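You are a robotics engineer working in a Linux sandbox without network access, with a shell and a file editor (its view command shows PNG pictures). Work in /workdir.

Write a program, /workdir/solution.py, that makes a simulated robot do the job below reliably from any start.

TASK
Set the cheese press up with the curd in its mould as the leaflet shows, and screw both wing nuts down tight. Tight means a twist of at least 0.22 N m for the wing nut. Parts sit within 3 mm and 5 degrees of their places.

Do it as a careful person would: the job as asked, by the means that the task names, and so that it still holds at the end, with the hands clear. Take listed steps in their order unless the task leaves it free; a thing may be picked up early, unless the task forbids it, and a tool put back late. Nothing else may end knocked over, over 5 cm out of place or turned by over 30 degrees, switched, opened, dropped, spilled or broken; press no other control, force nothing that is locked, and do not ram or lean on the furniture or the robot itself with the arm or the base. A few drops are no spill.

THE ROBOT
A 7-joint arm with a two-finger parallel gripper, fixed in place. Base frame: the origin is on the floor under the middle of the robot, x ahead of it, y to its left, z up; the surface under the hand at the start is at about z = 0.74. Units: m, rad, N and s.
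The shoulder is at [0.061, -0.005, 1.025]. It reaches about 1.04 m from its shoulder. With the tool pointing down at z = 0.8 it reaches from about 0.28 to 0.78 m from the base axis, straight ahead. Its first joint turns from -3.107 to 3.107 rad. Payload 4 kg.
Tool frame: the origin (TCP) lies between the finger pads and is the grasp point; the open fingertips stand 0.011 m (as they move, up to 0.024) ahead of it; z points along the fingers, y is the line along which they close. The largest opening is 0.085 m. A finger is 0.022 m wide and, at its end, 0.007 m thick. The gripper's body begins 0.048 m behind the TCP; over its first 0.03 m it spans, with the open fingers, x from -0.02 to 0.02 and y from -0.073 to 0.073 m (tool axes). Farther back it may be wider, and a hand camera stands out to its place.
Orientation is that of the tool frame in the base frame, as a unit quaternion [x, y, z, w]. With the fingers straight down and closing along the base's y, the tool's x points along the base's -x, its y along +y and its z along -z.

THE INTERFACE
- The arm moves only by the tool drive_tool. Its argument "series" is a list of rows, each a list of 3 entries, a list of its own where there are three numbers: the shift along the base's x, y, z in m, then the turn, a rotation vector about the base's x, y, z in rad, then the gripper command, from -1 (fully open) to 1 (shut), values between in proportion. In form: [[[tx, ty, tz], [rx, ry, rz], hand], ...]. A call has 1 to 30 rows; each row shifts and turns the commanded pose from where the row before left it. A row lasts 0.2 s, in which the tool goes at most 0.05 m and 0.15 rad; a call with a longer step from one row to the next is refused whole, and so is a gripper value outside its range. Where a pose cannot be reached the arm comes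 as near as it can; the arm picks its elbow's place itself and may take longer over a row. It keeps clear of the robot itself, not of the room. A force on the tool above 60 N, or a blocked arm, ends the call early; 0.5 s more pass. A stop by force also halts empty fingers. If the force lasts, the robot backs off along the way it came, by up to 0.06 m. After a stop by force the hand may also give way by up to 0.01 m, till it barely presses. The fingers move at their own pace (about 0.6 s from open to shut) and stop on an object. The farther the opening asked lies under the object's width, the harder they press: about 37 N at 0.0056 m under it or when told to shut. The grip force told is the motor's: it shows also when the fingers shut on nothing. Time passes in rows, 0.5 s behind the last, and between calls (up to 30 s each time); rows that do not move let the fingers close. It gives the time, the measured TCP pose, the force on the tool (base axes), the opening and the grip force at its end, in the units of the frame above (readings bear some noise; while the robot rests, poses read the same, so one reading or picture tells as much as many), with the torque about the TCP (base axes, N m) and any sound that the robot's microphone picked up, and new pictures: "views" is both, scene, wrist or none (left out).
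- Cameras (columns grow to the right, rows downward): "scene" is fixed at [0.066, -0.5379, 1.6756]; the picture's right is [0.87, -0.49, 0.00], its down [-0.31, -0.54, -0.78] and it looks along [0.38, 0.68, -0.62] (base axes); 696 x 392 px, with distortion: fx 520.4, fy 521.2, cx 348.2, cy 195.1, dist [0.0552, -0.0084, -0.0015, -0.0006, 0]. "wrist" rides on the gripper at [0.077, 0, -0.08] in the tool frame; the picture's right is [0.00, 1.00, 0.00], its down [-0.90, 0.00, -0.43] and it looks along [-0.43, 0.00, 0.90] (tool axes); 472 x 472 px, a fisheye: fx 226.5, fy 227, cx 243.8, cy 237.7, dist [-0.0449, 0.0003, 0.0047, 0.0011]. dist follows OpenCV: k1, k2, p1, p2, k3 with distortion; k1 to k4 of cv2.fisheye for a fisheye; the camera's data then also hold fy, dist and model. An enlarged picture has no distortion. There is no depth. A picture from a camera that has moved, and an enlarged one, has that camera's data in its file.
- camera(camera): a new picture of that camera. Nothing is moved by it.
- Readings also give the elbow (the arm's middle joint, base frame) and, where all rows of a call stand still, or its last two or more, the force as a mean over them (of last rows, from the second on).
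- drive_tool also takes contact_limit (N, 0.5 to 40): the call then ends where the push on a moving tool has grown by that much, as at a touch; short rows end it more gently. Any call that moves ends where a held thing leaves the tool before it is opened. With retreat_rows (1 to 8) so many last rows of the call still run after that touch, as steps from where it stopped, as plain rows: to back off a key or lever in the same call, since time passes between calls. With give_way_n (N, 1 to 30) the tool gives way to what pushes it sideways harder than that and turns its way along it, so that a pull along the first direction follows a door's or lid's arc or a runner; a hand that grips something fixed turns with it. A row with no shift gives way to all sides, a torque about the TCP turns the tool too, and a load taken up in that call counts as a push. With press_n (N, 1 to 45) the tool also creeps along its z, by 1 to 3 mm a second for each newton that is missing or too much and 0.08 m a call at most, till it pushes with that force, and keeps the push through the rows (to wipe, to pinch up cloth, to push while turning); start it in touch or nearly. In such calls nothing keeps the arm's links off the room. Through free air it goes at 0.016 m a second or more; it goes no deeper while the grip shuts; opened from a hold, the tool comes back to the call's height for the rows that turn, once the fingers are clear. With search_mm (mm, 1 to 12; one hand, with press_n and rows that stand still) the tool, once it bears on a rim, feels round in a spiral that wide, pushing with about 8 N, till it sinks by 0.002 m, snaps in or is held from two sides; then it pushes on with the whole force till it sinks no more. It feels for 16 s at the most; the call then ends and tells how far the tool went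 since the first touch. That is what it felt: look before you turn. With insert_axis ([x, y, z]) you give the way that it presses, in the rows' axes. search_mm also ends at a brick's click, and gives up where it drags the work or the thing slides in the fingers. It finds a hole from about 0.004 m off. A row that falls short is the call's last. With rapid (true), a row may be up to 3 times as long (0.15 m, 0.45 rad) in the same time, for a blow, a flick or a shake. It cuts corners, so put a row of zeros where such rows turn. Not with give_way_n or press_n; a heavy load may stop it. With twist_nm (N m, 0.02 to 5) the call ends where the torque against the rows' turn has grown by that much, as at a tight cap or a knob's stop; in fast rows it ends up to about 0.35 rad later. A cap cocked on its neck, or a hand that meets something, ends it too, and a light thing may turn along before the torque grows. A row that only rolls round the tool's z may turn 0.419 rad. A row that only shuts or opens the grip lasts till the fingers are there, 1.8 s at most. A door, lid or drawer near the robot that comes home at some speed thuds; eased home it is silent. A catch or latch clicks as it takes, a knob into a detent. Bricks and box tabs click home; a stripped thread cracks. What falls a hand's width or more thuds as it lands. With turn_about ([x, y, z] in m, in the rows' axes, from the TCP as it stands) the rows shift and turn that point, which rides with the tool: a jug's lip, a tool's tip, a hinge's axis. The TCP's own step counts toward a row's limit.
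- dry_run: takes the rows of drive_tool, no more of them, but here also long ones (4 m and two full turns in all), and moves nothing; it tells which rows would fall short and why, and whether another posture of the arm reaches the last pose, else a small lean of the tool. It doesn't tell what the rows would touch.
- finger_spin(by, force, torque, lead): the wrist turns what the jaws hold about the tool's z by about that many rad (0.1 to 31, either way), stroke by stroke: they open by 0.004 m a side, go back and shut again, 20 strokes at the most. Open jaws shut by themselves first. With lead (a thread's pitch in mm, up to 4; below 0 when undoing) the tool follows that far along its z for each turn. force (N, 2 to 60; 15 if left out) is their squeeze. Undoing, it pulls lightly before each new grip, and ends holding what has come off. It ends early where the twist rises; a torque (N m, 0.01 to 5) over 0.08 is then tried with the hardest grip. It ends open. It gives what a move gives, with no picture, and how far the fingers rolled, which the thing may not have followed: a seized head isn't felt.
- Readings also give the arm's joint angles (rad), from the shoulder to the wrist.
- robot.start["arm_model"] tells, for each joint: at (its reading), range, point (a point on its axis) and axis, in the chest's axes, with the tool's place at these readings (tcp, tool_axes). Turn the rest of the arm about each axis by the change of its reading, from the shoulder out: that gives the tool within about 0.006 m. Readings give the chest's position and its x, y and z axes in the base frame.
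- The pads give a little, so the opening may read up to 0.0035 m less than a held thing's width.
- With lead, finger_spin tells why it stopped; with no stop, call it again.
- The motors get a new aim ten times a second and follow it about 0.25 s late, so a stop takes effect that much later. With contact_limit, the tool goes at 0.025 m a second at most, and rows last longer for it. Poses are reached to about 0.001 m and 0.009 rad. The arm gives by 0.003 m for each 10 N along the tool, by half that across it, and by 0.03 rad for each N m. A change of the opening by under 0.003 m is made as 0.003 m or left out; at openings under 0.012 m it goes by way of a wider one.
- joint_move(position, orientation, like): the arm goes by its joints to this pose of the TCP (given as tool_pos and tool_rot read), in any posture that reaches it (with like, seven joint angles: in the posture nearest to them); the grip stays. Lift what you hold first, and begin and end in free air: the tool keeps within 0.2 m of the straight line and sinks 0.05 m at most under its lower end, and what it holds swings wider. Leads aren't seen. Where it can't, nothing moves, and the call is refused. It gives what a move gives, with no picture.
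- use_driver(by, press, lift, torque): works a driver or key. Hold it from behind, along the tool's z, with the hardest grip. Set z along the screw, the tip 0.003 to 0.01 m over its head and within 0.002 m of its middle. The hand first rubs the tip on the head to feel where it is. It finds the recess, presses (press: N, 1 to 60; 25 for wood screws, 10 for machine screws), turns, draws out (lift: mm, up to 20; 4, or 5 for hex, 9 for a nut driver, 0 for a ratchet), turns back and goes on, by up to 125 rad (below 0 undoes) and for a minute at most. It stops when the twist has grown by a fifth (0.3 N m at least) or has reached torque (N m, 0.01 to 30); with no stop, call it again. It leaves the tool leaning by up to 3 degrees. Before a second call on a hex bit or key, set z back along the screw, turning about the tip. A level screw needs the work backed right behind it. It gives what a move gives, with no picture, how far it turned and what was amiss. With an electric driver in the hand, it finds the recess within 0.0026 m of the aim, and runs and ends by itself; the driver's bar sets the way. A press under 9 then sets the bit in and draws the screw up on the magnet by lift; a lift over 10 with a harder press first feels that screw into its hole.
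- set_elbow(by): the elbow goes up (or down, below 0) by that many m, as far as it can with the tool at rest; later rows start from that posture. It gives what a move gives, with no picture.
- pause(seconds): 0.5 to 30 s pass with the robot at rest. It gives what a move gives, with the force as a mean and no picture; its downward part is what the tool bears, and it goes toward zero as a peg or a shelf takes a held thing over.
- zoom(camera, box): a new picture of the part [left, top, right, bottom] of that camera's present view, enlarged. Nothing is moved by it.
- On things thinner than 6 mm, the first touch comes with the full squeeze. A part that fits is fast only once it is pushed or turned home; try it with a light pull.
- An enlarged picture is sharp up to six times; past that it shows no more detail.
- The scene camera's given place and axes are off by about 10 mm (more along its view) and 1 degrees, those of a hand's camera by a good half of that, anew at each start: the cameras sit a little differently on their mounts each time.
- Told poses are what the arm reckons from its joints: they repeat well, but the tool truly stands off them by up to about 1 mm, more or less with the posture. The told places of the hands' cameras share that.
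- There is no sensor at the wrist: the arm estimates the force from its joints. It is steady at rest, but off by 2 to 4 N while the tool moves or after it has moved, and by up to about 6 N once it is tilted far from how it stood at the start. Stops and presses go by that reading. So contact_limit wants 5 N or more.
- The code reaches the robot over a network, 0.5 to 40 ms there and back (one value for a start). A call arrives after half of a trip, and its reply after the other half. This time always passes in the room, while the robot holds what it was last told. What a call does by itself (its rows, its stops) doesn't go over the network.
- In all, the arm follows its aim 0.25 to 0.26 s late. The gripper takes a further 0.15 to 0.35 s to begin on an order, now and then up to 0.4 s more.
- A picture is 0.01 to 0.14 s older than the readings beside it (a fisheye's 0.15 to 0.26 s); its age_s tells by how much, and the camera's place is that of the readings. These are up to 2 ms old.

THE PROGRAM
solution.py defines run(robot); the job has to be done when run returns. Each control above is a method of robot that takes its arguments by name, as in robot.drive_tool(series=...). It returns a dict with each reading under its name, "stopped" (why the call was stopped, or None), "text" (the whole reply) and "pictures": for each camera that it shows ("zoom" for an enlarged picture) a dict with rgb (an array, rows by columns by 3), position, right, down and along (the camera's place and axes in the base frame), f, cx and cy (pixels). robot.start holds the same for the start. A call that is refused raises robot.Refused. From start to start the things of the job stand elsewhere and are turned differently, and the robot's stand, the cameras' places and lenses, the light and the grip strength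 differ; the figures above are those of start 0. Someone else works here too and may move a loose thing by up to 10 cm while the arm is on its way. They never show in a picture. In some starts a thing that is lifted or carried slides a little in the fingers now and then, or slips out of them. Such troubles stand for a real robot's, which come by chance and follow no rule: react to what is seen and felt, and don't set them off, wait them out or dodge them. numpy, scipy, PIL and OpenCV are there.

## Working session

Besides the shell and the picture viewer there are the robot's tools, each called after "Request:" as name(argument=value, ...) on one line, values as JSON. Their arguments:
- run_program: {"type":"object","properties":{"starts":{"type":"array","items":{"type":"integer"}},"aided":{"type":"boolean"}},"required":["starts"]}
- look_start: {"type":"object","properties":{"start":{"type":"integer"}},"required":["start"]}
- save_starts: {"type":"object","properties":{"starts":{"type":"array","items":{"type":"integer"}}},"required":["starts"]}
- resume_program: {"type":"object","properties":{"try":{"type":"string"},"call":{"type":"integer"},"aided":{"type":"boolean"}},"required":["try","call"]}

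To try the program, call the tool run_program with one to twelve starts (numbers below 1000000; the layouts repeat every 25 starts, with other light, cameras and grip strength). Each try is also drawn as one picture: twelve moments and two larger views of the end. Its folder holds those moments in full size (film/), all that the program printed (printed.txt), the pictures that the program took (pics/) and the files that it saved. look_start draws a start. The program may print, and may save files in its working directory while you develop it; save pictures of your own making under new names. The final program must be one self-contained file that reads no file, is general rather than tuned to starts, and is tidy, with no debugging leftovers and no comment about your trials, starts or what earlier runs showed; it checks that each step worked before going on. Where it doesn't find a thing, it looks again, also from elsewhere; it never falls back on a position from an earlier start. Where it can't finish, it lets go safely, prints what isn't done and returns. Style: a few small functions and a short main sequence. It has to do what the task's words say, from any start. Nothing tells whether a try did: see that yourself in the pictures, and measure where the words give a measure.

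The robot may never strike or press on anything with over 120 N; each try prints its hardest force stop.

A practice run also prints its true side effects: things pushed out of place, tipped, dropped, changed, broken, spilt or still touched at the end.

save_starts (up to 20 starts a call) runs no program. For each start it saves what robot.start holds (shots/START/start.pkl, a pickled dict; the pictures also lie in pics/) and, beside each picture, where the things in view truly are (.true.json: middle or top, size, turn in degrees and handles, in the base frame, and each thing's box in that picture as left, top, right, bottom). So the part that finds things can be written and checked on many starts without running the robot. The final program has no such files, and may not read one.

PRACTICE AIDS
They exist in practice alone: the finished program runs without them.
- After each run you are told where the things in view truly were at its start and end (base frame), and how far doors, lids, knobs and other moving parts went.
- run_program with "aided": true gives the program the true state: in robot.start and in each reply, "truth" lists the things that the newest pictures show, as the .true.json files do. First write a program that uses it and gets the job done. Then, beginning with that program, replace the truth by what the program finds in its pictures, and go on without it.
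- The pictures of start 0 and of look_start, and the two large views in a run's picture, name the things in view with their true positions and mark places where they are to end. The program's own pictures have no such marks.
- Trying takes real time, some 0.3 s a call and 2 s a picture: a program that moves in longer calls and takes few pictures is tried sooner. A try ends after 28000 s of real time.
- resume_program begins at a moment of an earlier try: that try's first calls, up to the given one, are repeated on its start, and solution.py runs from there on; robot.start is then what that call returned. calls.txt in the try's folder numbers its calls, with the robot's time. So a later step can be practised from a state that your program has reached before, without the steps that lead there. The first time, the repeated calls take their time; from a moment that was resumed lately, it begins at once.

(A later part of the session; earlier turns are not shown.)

```bash
cd /workdir && cat src/h_cell.py
```

```text
# ---------------------------------------------------------------- the work

# For each part: how high it sits over the table, how far above that it first meets the press, and the part
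# that centres it.
SEATS = {
    "dish": (0.022, 0.003, "base"),
    "mould": (0.029, 0.004, "dish"),
    "curd": (0.029, 0.06, "mould"),
    "follower": (0.067, 0.022, "mould"),
    "pusher": (0.079, 0.024, "follower"),
    "bar": (0.115, 0.037, "base"),
    "washer": (0.133, 0.019, "base"),
    "nut": (0.148, 0.004, "base"),
}
STEPS = [(name, 0) for name in ("dish", "mould", "curd", "follower", "pusher", "bar")] + [
    (name, side) for name in ("washer", "nut") for side in (-1, 1)]
KIT = ["dish", "mould", "curd", "bar", "follower", "washer", "washer", "nut", "nut", "pusher", "board"]
STATIONS = ((0.43, 0.3), (0.62, 0.25), (0.62, -0.27), (0.43, -0.33))
ON_THE_PRESS = np.array([0.002, 0.002, 0.002, 0.03, 0.03, 0.1])
FORK, PLAY, TIGHT = 0.022, 0.65, 0.141
AWKWARD = 3


def sure(name):
    """The score from which a match is believed; brass reflects its surroundings, and scores lower."""
    return 0.2 if name == "nut" else 0.45


def on_the_table(part):
    return part.place[2] < TABLE + 0.015


def carried(name, pose, goal):
    """The least motion that brings the part from its pose to the goal, given its symmetry."""
    if name in ("bar", "base") or (name == "nut" and goal[2, 2] < 0.7):
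        moves = [goal @ frame(turn=spin * Z) @ inverse(pose) for spin in (0, np.pi)]
        return max(moves, key=lambda move: np.trace(move[:3, :3]))
    return frame(goal[:3, 3], swing(pose[:3, 2], goal[:3, 2])) @ frame(-pose[:3, 3])


class Cell:
    """The robot, with what it knows of the room, the press and the loose parts."""

    def __init__(self, robot):
        self.robot, self.arm = robot, Arm(robot)
        self.eye = Eye(robot, self.arm)
        self.room, self.press, self.loose = np.zeros((0, 3)), None, []
        self.centres, self.barred, self.vacant = {"base": np.zeros(3)}, [], []
        self.held, self.hold, self.taken_at = None, None, None
        self.least_score = 0.3

    def others(self, part):
        return [other for other in [self.press] + self.loose if other is not part]

    def clutter(self, part, place):
        return Clutter(self.room, self.others(part), place, self.barred)

    # ------------------------------------------------------------ getting about

    def drive(self, poses, **limits):
        """Runs through poses in free air, and checks that nothing was met or lost on the way."""
        for _ in range(4):
            why = self.arm.follow(poses, **limits)
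            if not why:
                return
            if "left the tool" not in why:
                self.barred.append(poses[-1])
                raise Missed(f"the arm stopped: {why}")
            if self.held:
                self.check_hold()
            nearest = np.argmin([np.linalg.norm(pose - self.arm.aim) for pose in poses])
            poses = route(self.arm.aim, poses[nearest]) + poses[nearest + 1:]
        raise Missed("the part does not stay in the fingers")

    def rise(self):
        if self.arm.aim[2, 3] < OVERHEAD - 0.003:
            top = shifted(self.arm.aim, (OVERHEAD - self.arm.aim[2, 3]) * Z)
            self.drive([pulled_in(pose) for pose in route(self.arm.aim, top, 0.03)])

    def regroup(self):
        """Draws the hand back toward the robot, into a posture that leaves all joints room."""
        direction = bearing(self.arm.aim[:3, 3])
        yaw = np.clip(wrap(lean_and_yaw(self.arm.aim)[1] - direction), -1.5, 1.5)
        for far, up in ((0.38, 0.07), (0.3, 0.1), (0.45, 0.1), (0.3, 0.2)):
            if self.arm.jump(hand_pose(SHOULDER + far * heading(direction) + up * Z, direction + yaw)):
                return

    def high_way(self, goal):
        self.rise()
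        start, goal = self.arm.aim, overhead(goal)
        middle = (start + goal)[:3, 3] / 2
        detours = [middle + by * heading(bearing(middle)) for by in (-0.1, 0.1)]
        return flight(start, goal, hand_shape(self.arm.opening) + WRIST, self.room, detours)

    def low_way(self, goal):
        """A slow way that keeps the held part over the table and just above the other parts."""
        shape = hand_shape(self.arm.opening) + WRIST + [Placed(solid, self.hold) for solid in self.held.shape]
        points = np.vstack([points_on(solid) for solid in shape])
        tops = [np.vstack(part.clouds())[:, 2].max() - TABLE for part in self.loose if part is not self.held]
        poses = flight(self.arm.aim, goal, shape, self.room, self.vacant,
                       lambda poses: skimming(poses, points, self.press.pose, max(tops + [0.03]) + 0.012))
        return [pulled_in(pose) for leg in zip([self.arm.aim] + poses, poses) for pose in route(*leg, 0.012)]

    def fly(self, goal):
        """Brings the hand over the goal."""
        for way in (self.low_way if self.held else self.high_way, self.high_way):
            try:
                return self.drive(way(goal))
            except Missed as miss:
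                if "out of reach" not in str(miss):
                    raise
                self.rise()
                self.regroup()
        raise Missed("a pose is out of reach")

    def lower(self, goal):
        self.drive([pulled_in(pose) for pose in route(self.arm.aim, goal, 0.01)[:-1]] + [goal], contact_limit=10)

    def look_down(self, far, direction):
        """Puts the camera over a point of the table, looking straight down."""
        self.fly(hand_pose(SHOULDER + (far - 0.035) * heading(direction) + 0.045 * Z, direction, lean_toward(direction, 0.445)))

    # ------------------------------------------------------------ looking round

    def find_press(self):
        scene = self.robot.start["pictures"]["scene"]
        ahead = bearing(scene["position"] + scene["along"] * (TABLE - scene["position"][2]) / scene["along"][2])
        for turn in (0, -0.35, 0.25, -0.7):
            self.look_down(0.52, ahead + turn)
            view = self.eye.zoom(np.array([0, -0.3]), 0.75)
            score, pose = find("base", [view], SHOULDER + 0.62 * heading(ahead + turn), 0.3)
            if score > 0.4:
                return Part("base", frame([*pose[:2, 3], TABLE], turn_of(pose)[2] * Z))
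        raise Trouble("the press base is not to be seen")

    def calibrate(self, views):
        """Measures the camera's offset from pictures of the base from all sides, and then also of the fingers.

        The arm stands a little off its readings, so each picture of the base has some play of its own.
        """
        def scene(changes):
            self.press.pose = nudged(pose, np.r_[changes[:2], 0, 0, 0, changes[2]])
            self.eye.offset = offset @ frame(changes[3:6], changes[6:9])
            for view, play in zip(views + near, np.r_[changes[9:], np.zeros(3 * len(near))].reshape(-1, 3)):
                view.camera = shifted(view.told @ self.eye.offset, play)
            return [(self.press.shape, self.press.pose, view) for view in views] + [
                (pad_sides(view.opening), view.tool, view) for view in near]

        fingers = [self.eye.look_at_fingers(opening) for opening in (0.02, 0.04, 0.06)]
        spread = [0.01, 0.01, 0.05] + [0.006] * 3 + [0.012] * 3 + [0.0003] * 3 * len(views)
        for near, reaches in (([], (0.012, 0.007, 0.004, 0.002)), (fingers, (0.003, 0.002, 0.0012, 0.0006))):
            pose, offset = self.press.pose, self.eye.offset
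            scene(adjust(scene, spread, reaches))

    def overview(self, far, turn):
        self.look_down(far, bearing(self.press.place) + turn)
        return self.eye.zoom(np.array([0, -0.2]), 0.58)

    def survey(self):
        """Finds the base, the walls and boards round it, and the loose parts."""
        self.rise()
        self.regroup()
        self.press = self.find_press()
        ahead, views, pairs = bearing(self.press.place), [], []
        for far, turn in STATIONS:
            views.append(self.overview(far, turn))
            if far > 0.5:
                first = self.eye.whole()
                self.arm.move(shifted(self.arm.aim, -0.035 * np.sign(turn) * heading(ahead + turn + np.pi / 2)))
                pairs.append((first, self.eye.whole()))
        close = []
        for roll in (-1.7, 0, 1.5, 2.5):
            self.fly(backed_off(hand_pose(self.press.place + 0.02 * Z, ahead + roll, lean_toward(ahead, 0.3)), 0.245))
            close.append(self.eye.look(self.press.place + 0.05 * Z, 0.115))
        self.calibrate(views + close)
        self.room = room_points(pairs, self.eye.offset, self.press.place)
        for name in KIT:
            score, pose = find(name, views, self.press.place, 0.42, self.others(None), self.room)
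            if score > sure(name):
                self.loose.append(Part(name, pose))
        self.vacant = [np.r_[part.place[:2], TABLE] for part in self.loose if part.name in ("pusher", "follower", "bar", "mould", "dish")]

    def choose(self, name, seat):
        """The loose part of that name that lies nearest to the seat; if none is known, it is looked for."""
        known = [part for part in self.loose if part.name == name]
        if known:
            return min(known, key=lambda part: np.linalg.norm(part.place - seat[:3, 3]))
        views = [self.overview(far, turn) for far, turn in STATIONS]
        score, pose = find(name, views, self.press.place, 0.48, self.others(None), self.room)
        if score < sure(name):
            raise Missed(f"no {name} is to be seen")
        self.loose.append(Part(name, pose))
        return self.loose[-1]

    def sight(self, part):
        """Looks for the part where it was, then round about; returns how far it is from there."""
        before = part.place
        for reach in (0.015, 0.13):
            view = self.eye.look(part.place + 0.01 * Z, part.size + reach)
            if not on_the_table(part):
                pose = best_fit(part.shape, [(0, part.pose)], [view], ON_THE_PRESS, 0.002, [self.press])
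                score = agreement(part.shape, pose, [view], [self.press])
            else:
                score, pose = find(part.name, [view], part.place, reach, self.others(part), self.room)
            if score > sure(part.name) * (0.8 if reach < 0.1 else 1):
                part.pose = pose
                return np.linalg.norm(part.place - before)
        self.loose.remove(part)
        raise Missed(f"the {part.name} is not where it was")

    def follow_press(self):
        """Finds the press anew. If it has not moved after all, its outline is just faint in this light."""
        before, views = self.press.pose, [self.overview(far, turn) for far, turn in STATIONS]
        score, pose = find("base", views, self.press.place, 0.13, room=self.room)
        guesses = [(0, before), (0, carried("base", before, pose) @ before)] if score > 0.2 else [(0, before)]
        self.press.pose = best_fit(self.press.shape, guesses, views, ON_A_TOP, 0.002)
        if np.linalg.norm(self.press.place - before[:3, 3]) < 0.003:
            self.least_score *= 0.6

    # ------------------------------------------------------------ taking a part

    def seat(self, name, side=0):
        """Where the part belongs; side is the post, for washers and nuts."""
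        height, _, guide = SEATS[name]
        return self.press.pose @ frame(self.centres[guide] * [0.6, 0.6, 0] + [side * POST_X, 0, height])

    def plan_put(self, part, grasp, seat):
        """The price and the hand's pose to let the part go in its seat."""
        seat = shifted(seat, 0.038 * (part.name == "curd") * Z)
        puts = [seat @ frame(turn=spin * Z) @ grasp for spin in spins_of(part.name, seat)]
        return best_pose(puts, self.clutter(part, seat[:3, 3]), GRIPS[part.name][3])

    def plan_take(self, part, seat):
        """The price and the hand's pose to take the part so that it can also be put in its seat."""
        clutter, best = self.clutter(part, part.place), (np.inf, None)
        spins = [0, np.pi] if part.name in ("bar", "nut") else ALL_ROUND
        for price, grasp in grasps(part, seat):
            if price < best[0]:
                takes = [part.pose @ frame(turn=spin * Z) @ grasp for spin in spins]
                take_price, take = best_pose(takes, clutter, GRIPS[part.name][2])
                put_price = self.plan_put(part, inverse(squared(part.name, inverse(grasp))), seat)[0]
                best = min(best, (price + take_price + put_price, take), key=lambda choice: choice[0])
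        return best

    def better_spot(self, nut, seat):
        """A pose on the table, where another part has lain, from which an awkward nut is easier to put on; or None."""
        actual, best = nut.pose, (self.plan_take(nut, seat)[0] - AWKWARD, None)
        for spot in [frame(place, yaw * Z) @ ON_ITS_SIDE for place in self.vacant for yaw in ALL_ROUND[::2]]:
            if best[0] > 1.5:
                nut.pose = spot
                price = self.plan_take(nut, seat)[0]
                nut.pose = actual
                if price < best[0]:
                    best = min(best, (price + self.plan_take(nut, spot)[0] / 4, spot), key=lambda choice: choice[0])
        return best[1]

    def take(self, part, seat):
        """Goes over the part, looks at it from far and from near, and grips it."""
        self.arm.grip(GRIPS[part.name][2])
        for _ in range(3):
            self.fly(self.plan_take(part, seat)[1])
            if self.sight(part) < 0.015:
                break
        for _ in range(4):
            price, take = self.plan_take(part, seat)
            if price > 2 * CRASH:
                raise Missed(f"there is no room to take the {part.name}")
            before, near = part.pose, shifted(backed_off(take), 0.03 * Z)
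            if np.linalg.norm(self.arm.aim - near) > 0.1:
                self.fly(near)
            self.lower(near)
            if self.sight(part) < 0.006:
                break
        else:
            raise Missed(f"the {part.name} does not stay in its place")
        take = carried(part.name, before, part.pose) @ take
        self.lower(backed_off(take, 0.02))
        self.arm.move(take, 0.003, contact_limit=7)
        if part.name in ("washer", "nut") and on_the_table(part):
            self.feel_for_table(take, GRIPS[part.name][0])
        self.hold, self.taken_at = squared(part.name, inverse(self.arm.pose) @ part.pose), self.arm.pose
        if part.name == "curd":
            self.grip_gently()
        else:
            self.arm.grip(GRIPS[part.name][1])
        self.held = part
        self.check_hold(slides=(0,))

    def grip_gently(self):
        """Grips the curd no harder than it takes to bear it, which a small lift shows."""
        for opening in GRIPS["curd"][1] - np.array([0, 0.0004, 0.0008, 0.0012, 0.0016]):
            self.arm.grip(opening)
            self.arm.rest(3)
            self.arm.follow([shifted(self.arm.aim, 0.0002 * Z)])
            slips, forces = [], []
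            for lift in (0.003, 0.006):
                slips.append(self.arm.move(shifted(self.taken_at, lift * Z)))
                forces += [self.arm.rest()["gripper_force"] for _ in range(5)]
            say("  gentle", opening * 1e3, self.arm.reading["width"] * 1e3, [bool(x) for x in slips], forces)
            if not any(slips) and np.mean(forces[5:]) > 0.85:
                return
            self.arm.move(self.taken_at, contact_limit=5)
            self.arm.grip(GRIPS["curd"][2])
            self.arm.move(self.taken_at)
        raise Missed("the curd does not stay in the fingers")

    def feel_for_table(self, take, width):
        """Sets the hand's height by touch, so that the fingertips will close just over the table."""
        self.arm.move(shifted(take, -0.01 * Z), 0.001, contact_limit=5)
        advance = (fingertip(self.arm.opening) - fingertip(width)) * take[2, 2]
        rise = self.arm.pose[2, 3] + advance + 0.0007 - take[2, 3]
        self.arm.move(shifted(take, np.clip(rise, -0.004, 0.002) * Z), 0.002, contact_limit=7)

    def check_hold(self, views=None, slides=(0, 0.003, 0.006, 0.01, 0.015)):
        """Measures how the part sits in the fingers, and notices if it is gone."""
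        part = self.held
        views = views or [self.eye.look(apply(self.arm.pose, self.hold[:3, 3]), min(part.size + 0.025, 0.07))]
        tool, pressing = views[0].tool, self.arm.reading["width"] > 0.002 and self.arm.reading["gripper_force"] > 5
        pose, score = in_fingers(part.name, tool @ self.hold, views, [self.press], slides)
        self.score = score
        if score > 0.3 and (pressing or part.name == "curd"):
            part.pose, self.hold = pose, inverse(tool) @ pose
        elif pressing:
            self.set_down()
            raise Missed(f"the {part.name} does not sit well in the fingers")
        else:
            self.held = None
            part.pose = shifted(self.taken_at @ self.hold, (tool - self.taken_at)[:3, 3] * [1, 1, 0])
            raise Missed(f"the {part.name} has left the fingers")

    def let_go(self, name):
        self.held = None
        self.arm.grip(GRIPS[name][3])
        self.arm.move(backed_off(self.arm.aim, 0.035), 0.01)

    def set_down(self, spot=None):
        """Puts what the fingers hold on that spot of the table, or back where it came from."""
        goal = self.taken_at if spot is None else self.plan_put(self.held, inverse(self.hold), spot)[1]
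        if np.linalg.norm(self.arm.aim - goal) > 0.02:
            self.fly(goal)
            self.arm.follow([pulled_in(pose) for pose in route(self.arm.aim, goal, 0.005)], contact_limit=5)
        self.held.pose = goal @ self.hold
        self.let_go(self.held.name)

    # ------------------------------------------------------------ seating a part

    def line_up(self, part, side):
        """Looks at the held part and the press together; returns the hand's pose that would seat it."""
        self.arm.rest()
        pose = self.arm.pose @ self.hold
        spots = [(-POST_X, 0, 0), (POST_X, 0, 0)] if part.name == "bar" else [(0, 0, 0)]
        views = [self.eye.look(apply(pose, spot), 0.04 if part.name == "bar" else part.size + 0.025) for spot in spots]
        self.check_hold(views)
        press = fitted(self.press.shape, self.press.pose, views, [0.002, 0.002, 0.0012, 0.001, 0.001, 0.005],
                       (0.002, 0.001, 0.0006), [part])
        self.press_score = agreement(self.press.shape, press, views, [part])
        if self.press_score < self.least_score:
            self.set_down()
            self.follow_press()
            raise Missed("the press was not where it had been")
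        return carried(part.name, part.pose, press @ inverse(self.press.pose) @ self.seat(part.name, side)) @ views[0].tool

    def put(self, part, side):
        """Carries the held part to its seat, lowers it in and lets go."""
        entry = SEATS[part.name][1]
        price, goal = self.plan_put(part, inverse(self.hold), self.seat(part.name, side))
        if price > 2 * CRASH:
            self.set_down()
            raise Missed(f"the {part.name} cannot be put in as it is held")
        self.fly(goal)
        goal = self.line_up(part, side)
        for attempt in range(4):
            self.lower(shifted(goal, (entry + 0.008) * Z))
            goal = self.line_up(part, side)
            self.arm.move(shifted(goal, (entry + 0.004) * Z), 0.003)
            clutter, low = Clutter(self.room, [self.press], goal[:3, 3]), shifted(goal, 0.0003 * Z)
            while clutter.gaps(hand_shape(self.arm.reading["width"]), low)[1:].min() < 0.001:
                low = shifted(low, 0.001 * Z)
            if self.arm.move(low, 0.002, contact_limit=6) and part.name == "curd":
                continue
            if self.arm.pose[2, 3] > low[2, 3] + 0.002 and attempt:
                self.arm.follow([self.arm.aim] * 2, press_n=6, search_mm=3, insert_axis=[0, 0, -1])
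                self.arm.aim = self.arm.pose
            if self.arm.pose[2, 3] < low[2, 3] + 0.002:
                return self.let_go(part.name)
        self.barred.append(goal)
        self.set_down()
        raise Missed(f"the {part.name} does not go into its seat")

    def inspect(self, part, seat):
        """Looks at a part on the press from two heights; returns how far it is off its seat, and its tilt."""
        before = inverse(self.press.pose)
        part.pose = carried(part.name, part.pose, seat) @ part.pose
        views = [self.eye.look(seat[:3, 3] + 0.015 * Z, part.size + 0.02)]
        insist(self.rise)
        views.append(self.eye.look(self.press.place + 0.06 * Z, 0.11))
        self.press.pose = fitted(self.press.shape, self.press.pose, views, [0.002, 0.002, 1e-5, 1e-5, 1e-5, 0.02],
                                 (0.003, 0.0018, 0.001, 0.0006), [part])
        move = self.press.pose @ before
        guesses = [(0.05 * bool(rise), shifted(move @ part.pose, rise * Z)) for rise in (0, -0.006, 0.006)]
        part.pose = best_fit(part.shape, guesses, views, ON_THE_PRESS, 0.002, [self.press])
        self.score = agreement(part.shape, part.pose, views, [self.press])
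        self.off = inverse(move @ seat) @ part.pose
        if self.score < sure(part.name) - 0.1:
            self.loose.remove(part)
            raise Missed(f"the {part.name} is not on the press")
        return part.place - (move @ seat)[:3, 3], np.arccos(min(1.0, abs(part.pose[2, 2])))

    def check_seat(self, part, side):
        off, tilt = self.inspect(part, self.seat(part.name, side))
        aside = 0.006 if SEATS[part.name][2] == "mould" else 0.003
        if np.hypot(*off[:2]) > aside or off[2] > 0.004 or tilt > 0.1:
            raise Missed(f"the {part.name} does not sit right")

    def join(self, part):
        """From here on the part counts as a piece of the press."""
        within = inverse(self.press.pose) @ part.pose
        self.centres[part.name] = within[:3, 3]
        self.loose.remove(part)
        height = TIGHT if part.name == "nut" else SEATS[part.name][0]
        upright = carried(part.name, within, frame(np.r_[within[:2, 3], height])) @ within
        self.press.shape = self.press.shape + [Placed(solid, upright) for solid in part.shape]

    # ------------------------------------------------------------ screwing

    def plan_strokes(self, boss):
        """The hand's pose at a yaw with the fork round the boss, and the yaw at which strokes best end."""
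        def fork(yaw, lean):
            return hand_pose(boss, yaw, lean_toward(bearing(boss), lean)) @ frame((0.007 - fingertip(FORK)) * Z)

        clutter, shape, best = Clutter(self.room, [], boss), hand_shape(0.06) + WRIST, (np.inf, 0, 0)
        for lean in np.radians([0, 3, 6, 9, 12, 15, -4, -8]):
            prices = np.array([strain(fork(yaw, lean)) + clutter.price(shape, fork(yaw, lean)) for yaw in ALL_ROUND])
            for end, yaw in enumerate(ALL_ROUND):
                swept = np.roll(prices, 1 - end)[ALL_ROUND < np.pi + PLAY + 0.45]
                best = min(best, (swept.max() + swept.mean() + 100 * lean ** 2, lean, yaw))
        self.price = best
        return lambda yaw: fork(yaw, best[1]), best[2]

    def stroke(self, fork, yaw, end):
        """Turns the fork toward the end; returns the yaw it got to, and whether the nut held firm there.

        The arm's sense of twist is noisy, so each stop is put to the test by a slow, harder push.
        """
        self.arm.grip(FORK)
        while yaw > end:
            if not self.arm.follow([fork(at) for at in np.linspace(yaw, end, int((yaw - end) / 0.13) + 2)[1:]], twist_nm=0.3):
                return end, False
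            yaw = end + 2 + wrap(lean_and_yaw(self.arm.pose)[1] - end - 2)
            self.arm.follow([fork(yaw + 0.12)] * 2)
            why = self.arm.follow([fork(yaw + by) for by in np.arange(0.1, -0.35, -0.02)], twist_nm=0.45)
            yaw += wrap(lean_and_yaw(self.arm.pose)[1] - yaw)
            if "torque" in (why or ""):
                self.arm.follow([fork(yaw + by) for by in (-0.03, -0.06, -0.06, 0.0, 0.12)])
                return yaw, True
        return yaw, False

    def run_down(self, nut, side):
        """Turns the nut, half a turn a stroke, with the fingers as a fork round its boss; returns whether it holds firm."""
        fork, end = self.plan_strokes(apply(self.press.pose, [side * POST_X, 0, POST_TOP]))
        start = end + PLAY + (np.arctan2(nut.pose[1, 0], nut.pose[0, 0]) - end - PLAY) % np.pi
        self.arm.grip(0.06)
        self.fly(fork(start))
        self.lower(fork(start))
        for _ in range(15):
            yaw, firm = self.stroke(fork, start, end)
            self.arm.grip(0.06)
            start = yaw + PLAY + np.pi
            nut.pose = frame(nut.place, start * Z)
            if firm:
                break
            self.drive([fork(at) for at in np.linspace(yaw, start, 30)])
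        self.arm.move(backed_off(self.arm.aim, 0.035), 0.01)
        return firm

    def screw(self, nut, side):
        """Screws the nut down until it both holds firm and is seen to sit on its washer."""
        for _ in range(3):
            firm = self.run_down(nut, side)
            rise = self.inspect(nut, self.press.pose @ frame([side * POST_X, 0, TIGHT]))[0][2]
            if firm and rise < 0.0035:
                return
            if not firm and rise > 0.005:
                raise Missed("the nut does not take the thread")
        raise Trouble("the nut does not get tight")

    # ------------------------------------------------------------ whole steps

    def install(self, name, side):
        """Brings one part to its place."""
        seat = self.seat(name, side)
        part = self.held or self.choose(name, seat)
        if not self.held:
            spot = self.better_spot(part, seat) if name == "nut" and on_the_table(part) else None
            if spot is not None:
                self.take(part, spot)
                self.set_down(spot)
            self.take(part, seat)
        self.put(part, side)
        self.check_seat(part, side)
        if name == "nut":
            self.screw(part, side)
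        self.join(part)

    def withdraw(self):
        """Sets down what is still held, and takes the hand up and away."""
        if self.held:
            self.set_down()
        self.rise()


def insist(step, *arguments):
    """Does a step, trying again after a mishap."""
    for _ in range(8):
        try:
            return step(*arguments)
        except Missed as miss:
            print(f"{miss}; trying again")
    raise Trouble("the same step failed again and again")


def run(robot):
    cell, steps = Cell(robot), list(STEPS)
    try:
        insist(cell.survey)
        while steps:
            insist(cell.install, *steps[0])
            steps.pop(0)
        print("The press is set up and both wing nuts are tight.")
    except Trouble as trouble:
        print(f"Stopped: {trouble}. Not done: {', '.join(name for name, _ in steps)}.")
    try:
        cell.withdraw()
    except Trouble as trouble:
        print(f"The hand could not be taken away: {trouble}.")
```

```bash
cd /workdir && cat dev.py mk.sh L.sh lib.py ov2.py ed.py
```

```text
# ================================================================ development wrapper
import pickle, traceback, time
np.set_printoptions(precision=1, suppress=True, linewidth=200)
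NAMES={'press base':'base','whey dish':'dish','cheese mould':'mould','curd':'curd','follower disc':'follower','pusher block':'pusher','press bar':'bar','thick washer':'washer','wing nut':'nut','curd board':'board'}
HEIGHT={'base':.152,'dish':.022,'mould':.06,'curd':.038,'follower':.036,'pusher':.036,'bar':.018,'washer':.008,'board':.008,'nut':.023}
LOG=[]; LINES=[]; STATE={'n':0,'joined':[],'truth':[],'stack':[]}
def say(*a): LINES.append('%3d '%STATE['n']+' '.join(('%.2f'%x if isinstance(x,float) else str(x)) for x in a))
class Spy:
    def __init__(s,r): s.r=r; s.start=r.start; s.Refused=r.Refused
    def __getattr__(s,name):
        def call(**k):
            out=getattr(s.r,name)(**k); STATE['n']+=1
            if out.get('truth') and name in('zoom','camera'): STATE['truth']=out['truth']
            if out.get('stopped') or 'out of reach' in out['text']: say('   STOP',name,out.get('stopped') or [l for l in out['text'].split('\n') if 'out of reach' in l][0][40:],out.get('wrist_force'),out.get('wrist_torque'))
            if k.get('search_mm'): say('   SEARCH',out['text'][:400].replace('\n',' | '))
            if name in('zoom','camera'):
                c=STATE['cell']
                LOG.append(dict(n=STATE['n'],pic=list(out['pictures'].values())[0],truth=out.get('truth'),stack=list(STATE['stack']),width=c.arm.reading['width'],offset=c.eye.offset,tool=c.arm.pose,q=c.arm.reading['joint angles'],
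                    press=c.press and (c.press.pose,len(c.press.shape),list(STATE['joined'])),loose=[(p.name,p.pose) for p in c.loose],held=c.held and (c.held.name,c.hold)))
            return out
        return call
def err(part,pose=None):
    pose=part.pose if pose is None else pose
    c=apply(pose,HEIGHT[part.name]/2*Z); T=[t for t in STATE['truth'] if NAMES.get(t['name'])==part.name]
    if not T: return ''
    t=min(T,key=lambda t:np.linalg.norm(t['centre']-c))
    return 'err %s tilt %.0f/%.0f'%((c-t['centre'])*1e3,np.degrees(np.arccos(min(1,pose[2,2]))),t['tilt'])
def watch(name,after=None):
    f=getattr(Cell,name)
    def g(self,*a,**k):
        STATE['cell']=self; STATE['stack'].append(name+''.join(' '+getattr(x,'name',x) for x in a[:1] if isinstance(x,(str,Part))))
        try: out=f(self,*a,**k)
        except Trouble as e:
            if not hasattr(e,'told'): e.told=1; say('!!',name,e,getattr(self,'score',''),scores(),[(t['centre'],t['tilt']) for t in STATE['truth'] if NAMES.get(t['name'],'?') in str(e)])
            raise
        finally: STATE['stack'].pop()
        if after: after(self,out,*a)
        return out
    setattr(Cell,name,g)
def deg(T): return np.degrees(np.arccos(-T[2,2])),np.degrees(wrap(lean_and_yaw(T)[1]-bearing(T[:3,3])))
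_find=find
def find(*a,**k):
    out=_find(*a,**k); STATE.setdefault('scores',[]).append('%s %.2f'%(a[0],out[0])); return out
def scores(): return ' '.join(STATE.pop('scores',[]))
watch('survey',lambda c,o:say('survey',scores(),'room',len(c.room),'mount',c.eye.mount[:3,3]*1e3,c.eye.offset[:3,3]*1e3,turn_of(c.eye.offset)*1e3))
watch('plan_take',lambda c,o,p,s:STATE['stack'][-1].startswith('take') and say('  plan',p.name,'price',float(o[0]),'take %.0f/%.0f'%deg(o[1])))
watch('better_spot',lambda c,o,p,s:o is not None and say('  RELAY',o[:3,3]*100))
watch('choose',lambda c,o,*a:say('choose',o.name,scores(),err(o))); watch('set_down',lambda c,o,*a:say('set down'))
watch('sight',lambda c,o,p,*a:say('  sight',scores(),'moved %.1f'%(o*1e3),err(p)))
watch('take',lambda c,o,p,s:say('  took w %.1f g %.1f'%(c.arm.reading['width']*1e3,c.arm.reading['gripper_force']),np.array(c.arm.reading['joint angles'])))
_hold=Cell.check_hold
def check_hold(c,*a,**k):
    h=c.hold; _hold(c,*a,**k); say('  hold',float(c.score),'slid',(c.hold-h)[:3,3]*1e3,np.degrees(turn_of(c.hold@inverse(h))),err(c.held))
Cell.check_hold=check_hold; watch('check_hold')
watch('line_up',lambda c,o,p,s:say('  line',float(c.press_score),(o-c.arm.pose)[:3,3]*1e3,np.degrees(turn_of(o@inverse(c.arm.pose)))))
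watch('put',lambda c,o,p,*a:say('  put %.0f/%.0f'%deg(c.arm.aim),np.array(c.arm.reading['joint angles'])))
watch('follow_press',lambda c,o:say('  follow',float(c.press_score),scores(),err(c.press)))
watch('feel_for_table',lambda c,o,t,w:say('  felt %.1f'%((c.arm.pose-t)[2,3]*1e3)))
watch('stroke',lambda c,o,f,y,e:(o[1] or o[0]!=e) and say('  stroke',float(y-e),float(o[0]-e),o[1]))
watch('run_down',lambda c,o,*a:say('  ran down',o,[(t['centre'],t['yaw']) for t in STATE['truth'] if t['name'] in('wing nut','press base')]))
watch('inspect',lambda c,o,p,s:say('  seat',float(c.score),c.off[:3,3]*1e3,'tilt %.1f'%np.degrees(np.arccos(min(1,c.off[2,2]))),err(p),'press',err(c.press)))
watch('plan_strokes',lambda c,o,b:say('strokes',np.array(c.price),'r %.3f'%np.hypot(*b[:2])))
watch('regroup',lambda c,o:say('regroup',np.array(c.arm.reading['joint angles'])))
watch('join',lambda c,o,p:STATE['joined'].append((p.name,c.press.shape[-1].pose))); watch('screw'); watch('install')
_run=run
def run(robot):
    t=time.process_time()
    try: _run(Spy(robot))
    except Trouble as e: print('GAVE UP',e)
    except Exception: say(traceback.format_exc()); print(traceback.format_exc()[-300:])
    open('log.txt','w').write('\n'.join(LINES)+'\n'); pickle.dump(dict(log=LOG,room=STATE['cell'].room),open('log.pkl','wb'))
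    print('cpu %.0f'%(time.process_time()-t))
#!/bin/sh
cd /workdir; cat src/[a-y]_*.py dev.py $1 > solution.py; python3 -m py_compile solution.py
#!/bin/sh
# L.sh run-prefix : short digest of logs
for r in /workdir/runs/$1*; do echo "== $(basename $r) calls $(wc -l < $r/calls.txt)"; grep '!!\|STOP\|RELAY\|set down\|ran down\|SEARCH\|follow \|Traceback\|Error\|regroup' $r/log.txt | grep -v 'changed by as much\|torque grew\|^ *[0-9] regroup\|it sank' | sed 's/drive_tool stopped in//; s/; the commanded pose[^[]*//; s/SEARCH.*/SEARCH/; s/ran down \(True\|False\).*/ran down \1/' | cut -c1-${W:-170}; done
import glob,pickle,time,sys,os
for _f in sorted(glob.glob('/workdir/src/[a-y]_*.py')): exec(compile(open(_f).read(),_f,'exec'))
from mont import mont
np.set_printoptions(precision=2,suppress=True,linewidth=170)
NAMES={'press base':'base','whey dish':'dish','cheese mould':'mould','curd':'curd','follower disc':'follower','pusher block':'pusher','press bar':'bar','thick washer':'washer','wing nut':'nut','curd board':'board'}
HEIGHT={'base':.152,'dish':.022,'mould':.06,'curd':.038,'follower':.036,'pusher':.036,'bar':.018,'washer':.008,'board':.008}
def true_poses(truth):
    out=[]
    for t in truth:
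        k=NAMES.get(t['name'])
        if not k: continue
        c=np.array(t['centre']); yaw=np.radians(t['yaw'])
        if k=='nut': P=frame(c,yaw*Z)@frame(turn=np.pi/2*X)@frame(-.0115*Z)
        else: P=frame(c-HEIGHT[k]/2*Z,yaw*Z)
        out.append((k,P))
    return out
def load(s):
    L=pickle.load(open(f'/workdir/data/{s}.pkl','rb'))
    import lay
    T=true_poses(L['truth'])
    if not any(k=='board' for k,_ in T):
        T+=[x for x in true_poses(lay.things(s%25)) if x[0]=='board']
    return L,T
def overlay(view,items,others=(),scale=1,crop=None):
    im=view.raw['rgb'][...,::-1].copy()
    if scale!=1: im=cv2.resize(im,None,fx=scale,fy=scale,interpolation=cv2.INTER_CUBIC)
    for shape,pose in items:
        e=visible_edges(shape,pose,view,others)
        for u in view.pixels(apply(pose,e[:,:3])): cv2.circle(im,tuple(int(round(((a+.5)*scale-.5)*16)) for a in u),12,(0,255,0),-1,cv2.LINE_AA,4)
    return im
def getlog(run):
    L=pickle.load(open(glob.glob(f'/workdir/runs/{run}*/log.pkl')[0],'rb'))['log']
    return L
MOUNT = frame([0.0769, 0, -0.081], -0.4451 * Y) @ frame(turn=np.pi / 2 * Z)
def view_of(e,later=None):
    l=later or e
    if 'offset' in e: return View(e['pic'],l['offset'],e['tool'],e['width'])
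    return View(e['pic'],inverse(MOUNT)@l['mount'],told_camera(e['pic'])@inverse(MOUNT),e['width'])
def after(L,e):
    return L[min(len(L)-1,[x['n'] for x in L].index(e['n'])+1)]
"""ov2.py cols run:call ... : overlay of held part, press and loose parts"""
from lib import *
ims=[]; sc=float(os.environ.get('S',0.9)); cache={}
STACK=(('dish',0),('mould',0),('curd',0),('follower',0),('pusher',0),('bar',0),('washer',-1),('washer',1),('nut',-1),('nut',1))
def press_of(e):
    p=Part('base',e['press'][0])
    if len(e['press'])>2:
        p.shape=p.shape+[Placed(s,P) for k,P in e['press'][2] for s in SHAPES[k]]; return p
    for name,side in STACK:
        if len(p.shape)<e['press'][1]: p.shape=p.shape+[Placed(s,frame([side*POST_X,0,SEATS[name][0]])) for s in SHAPES[name]]
    return p
if __name__=='__main__':
  for a in sys.argv[2:]:
    r,n=a.split(':'); n=int(n)
    L=cache.setdefault(r,None) or getlog(r); cache[r]=L
    e=[x for x in L if x['n']<=n][-1]; nx=after(L,e); v=view_of(e); items=[]
    if e['held']:
        h=(nx['held'] or e['held'])[1]; items=[(SHAPES[e['held'][0]],v.tool@h)]
    else: items=[(SHAPES[k],P) for k,P in nx['loose']]
    if os.environ.get('PRESS'): p=press_of(nx); items.append((p.shape,p.pose))
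    im=overlay(v,items if not os.environ.get('RAW') else [],scale=sc)
    cv2.putText(im,a[-9:],(5,20),0,.6,(255,255,255),2); ims.append(im)
  mont(ims,int(sys.argv[1]),'pics/m.png')
def sub(f,*pairs):
    s=open('/workdir/'+f).read()
    for a,b in zip(pairs[::2],pairs[1::2]):
        assert a in s,(f,a)
        s=s.replace(a,b)
    open('/workdir/'+f,'w').write(s)
def between(f,a,b,new):
    s=open('/workdir/'+f).read(); i=s.index(a); j=s.index(b,i) if b else len(s)
    open('/workdir/'+f,'w').write(s[:i]+new+s[j:])
```

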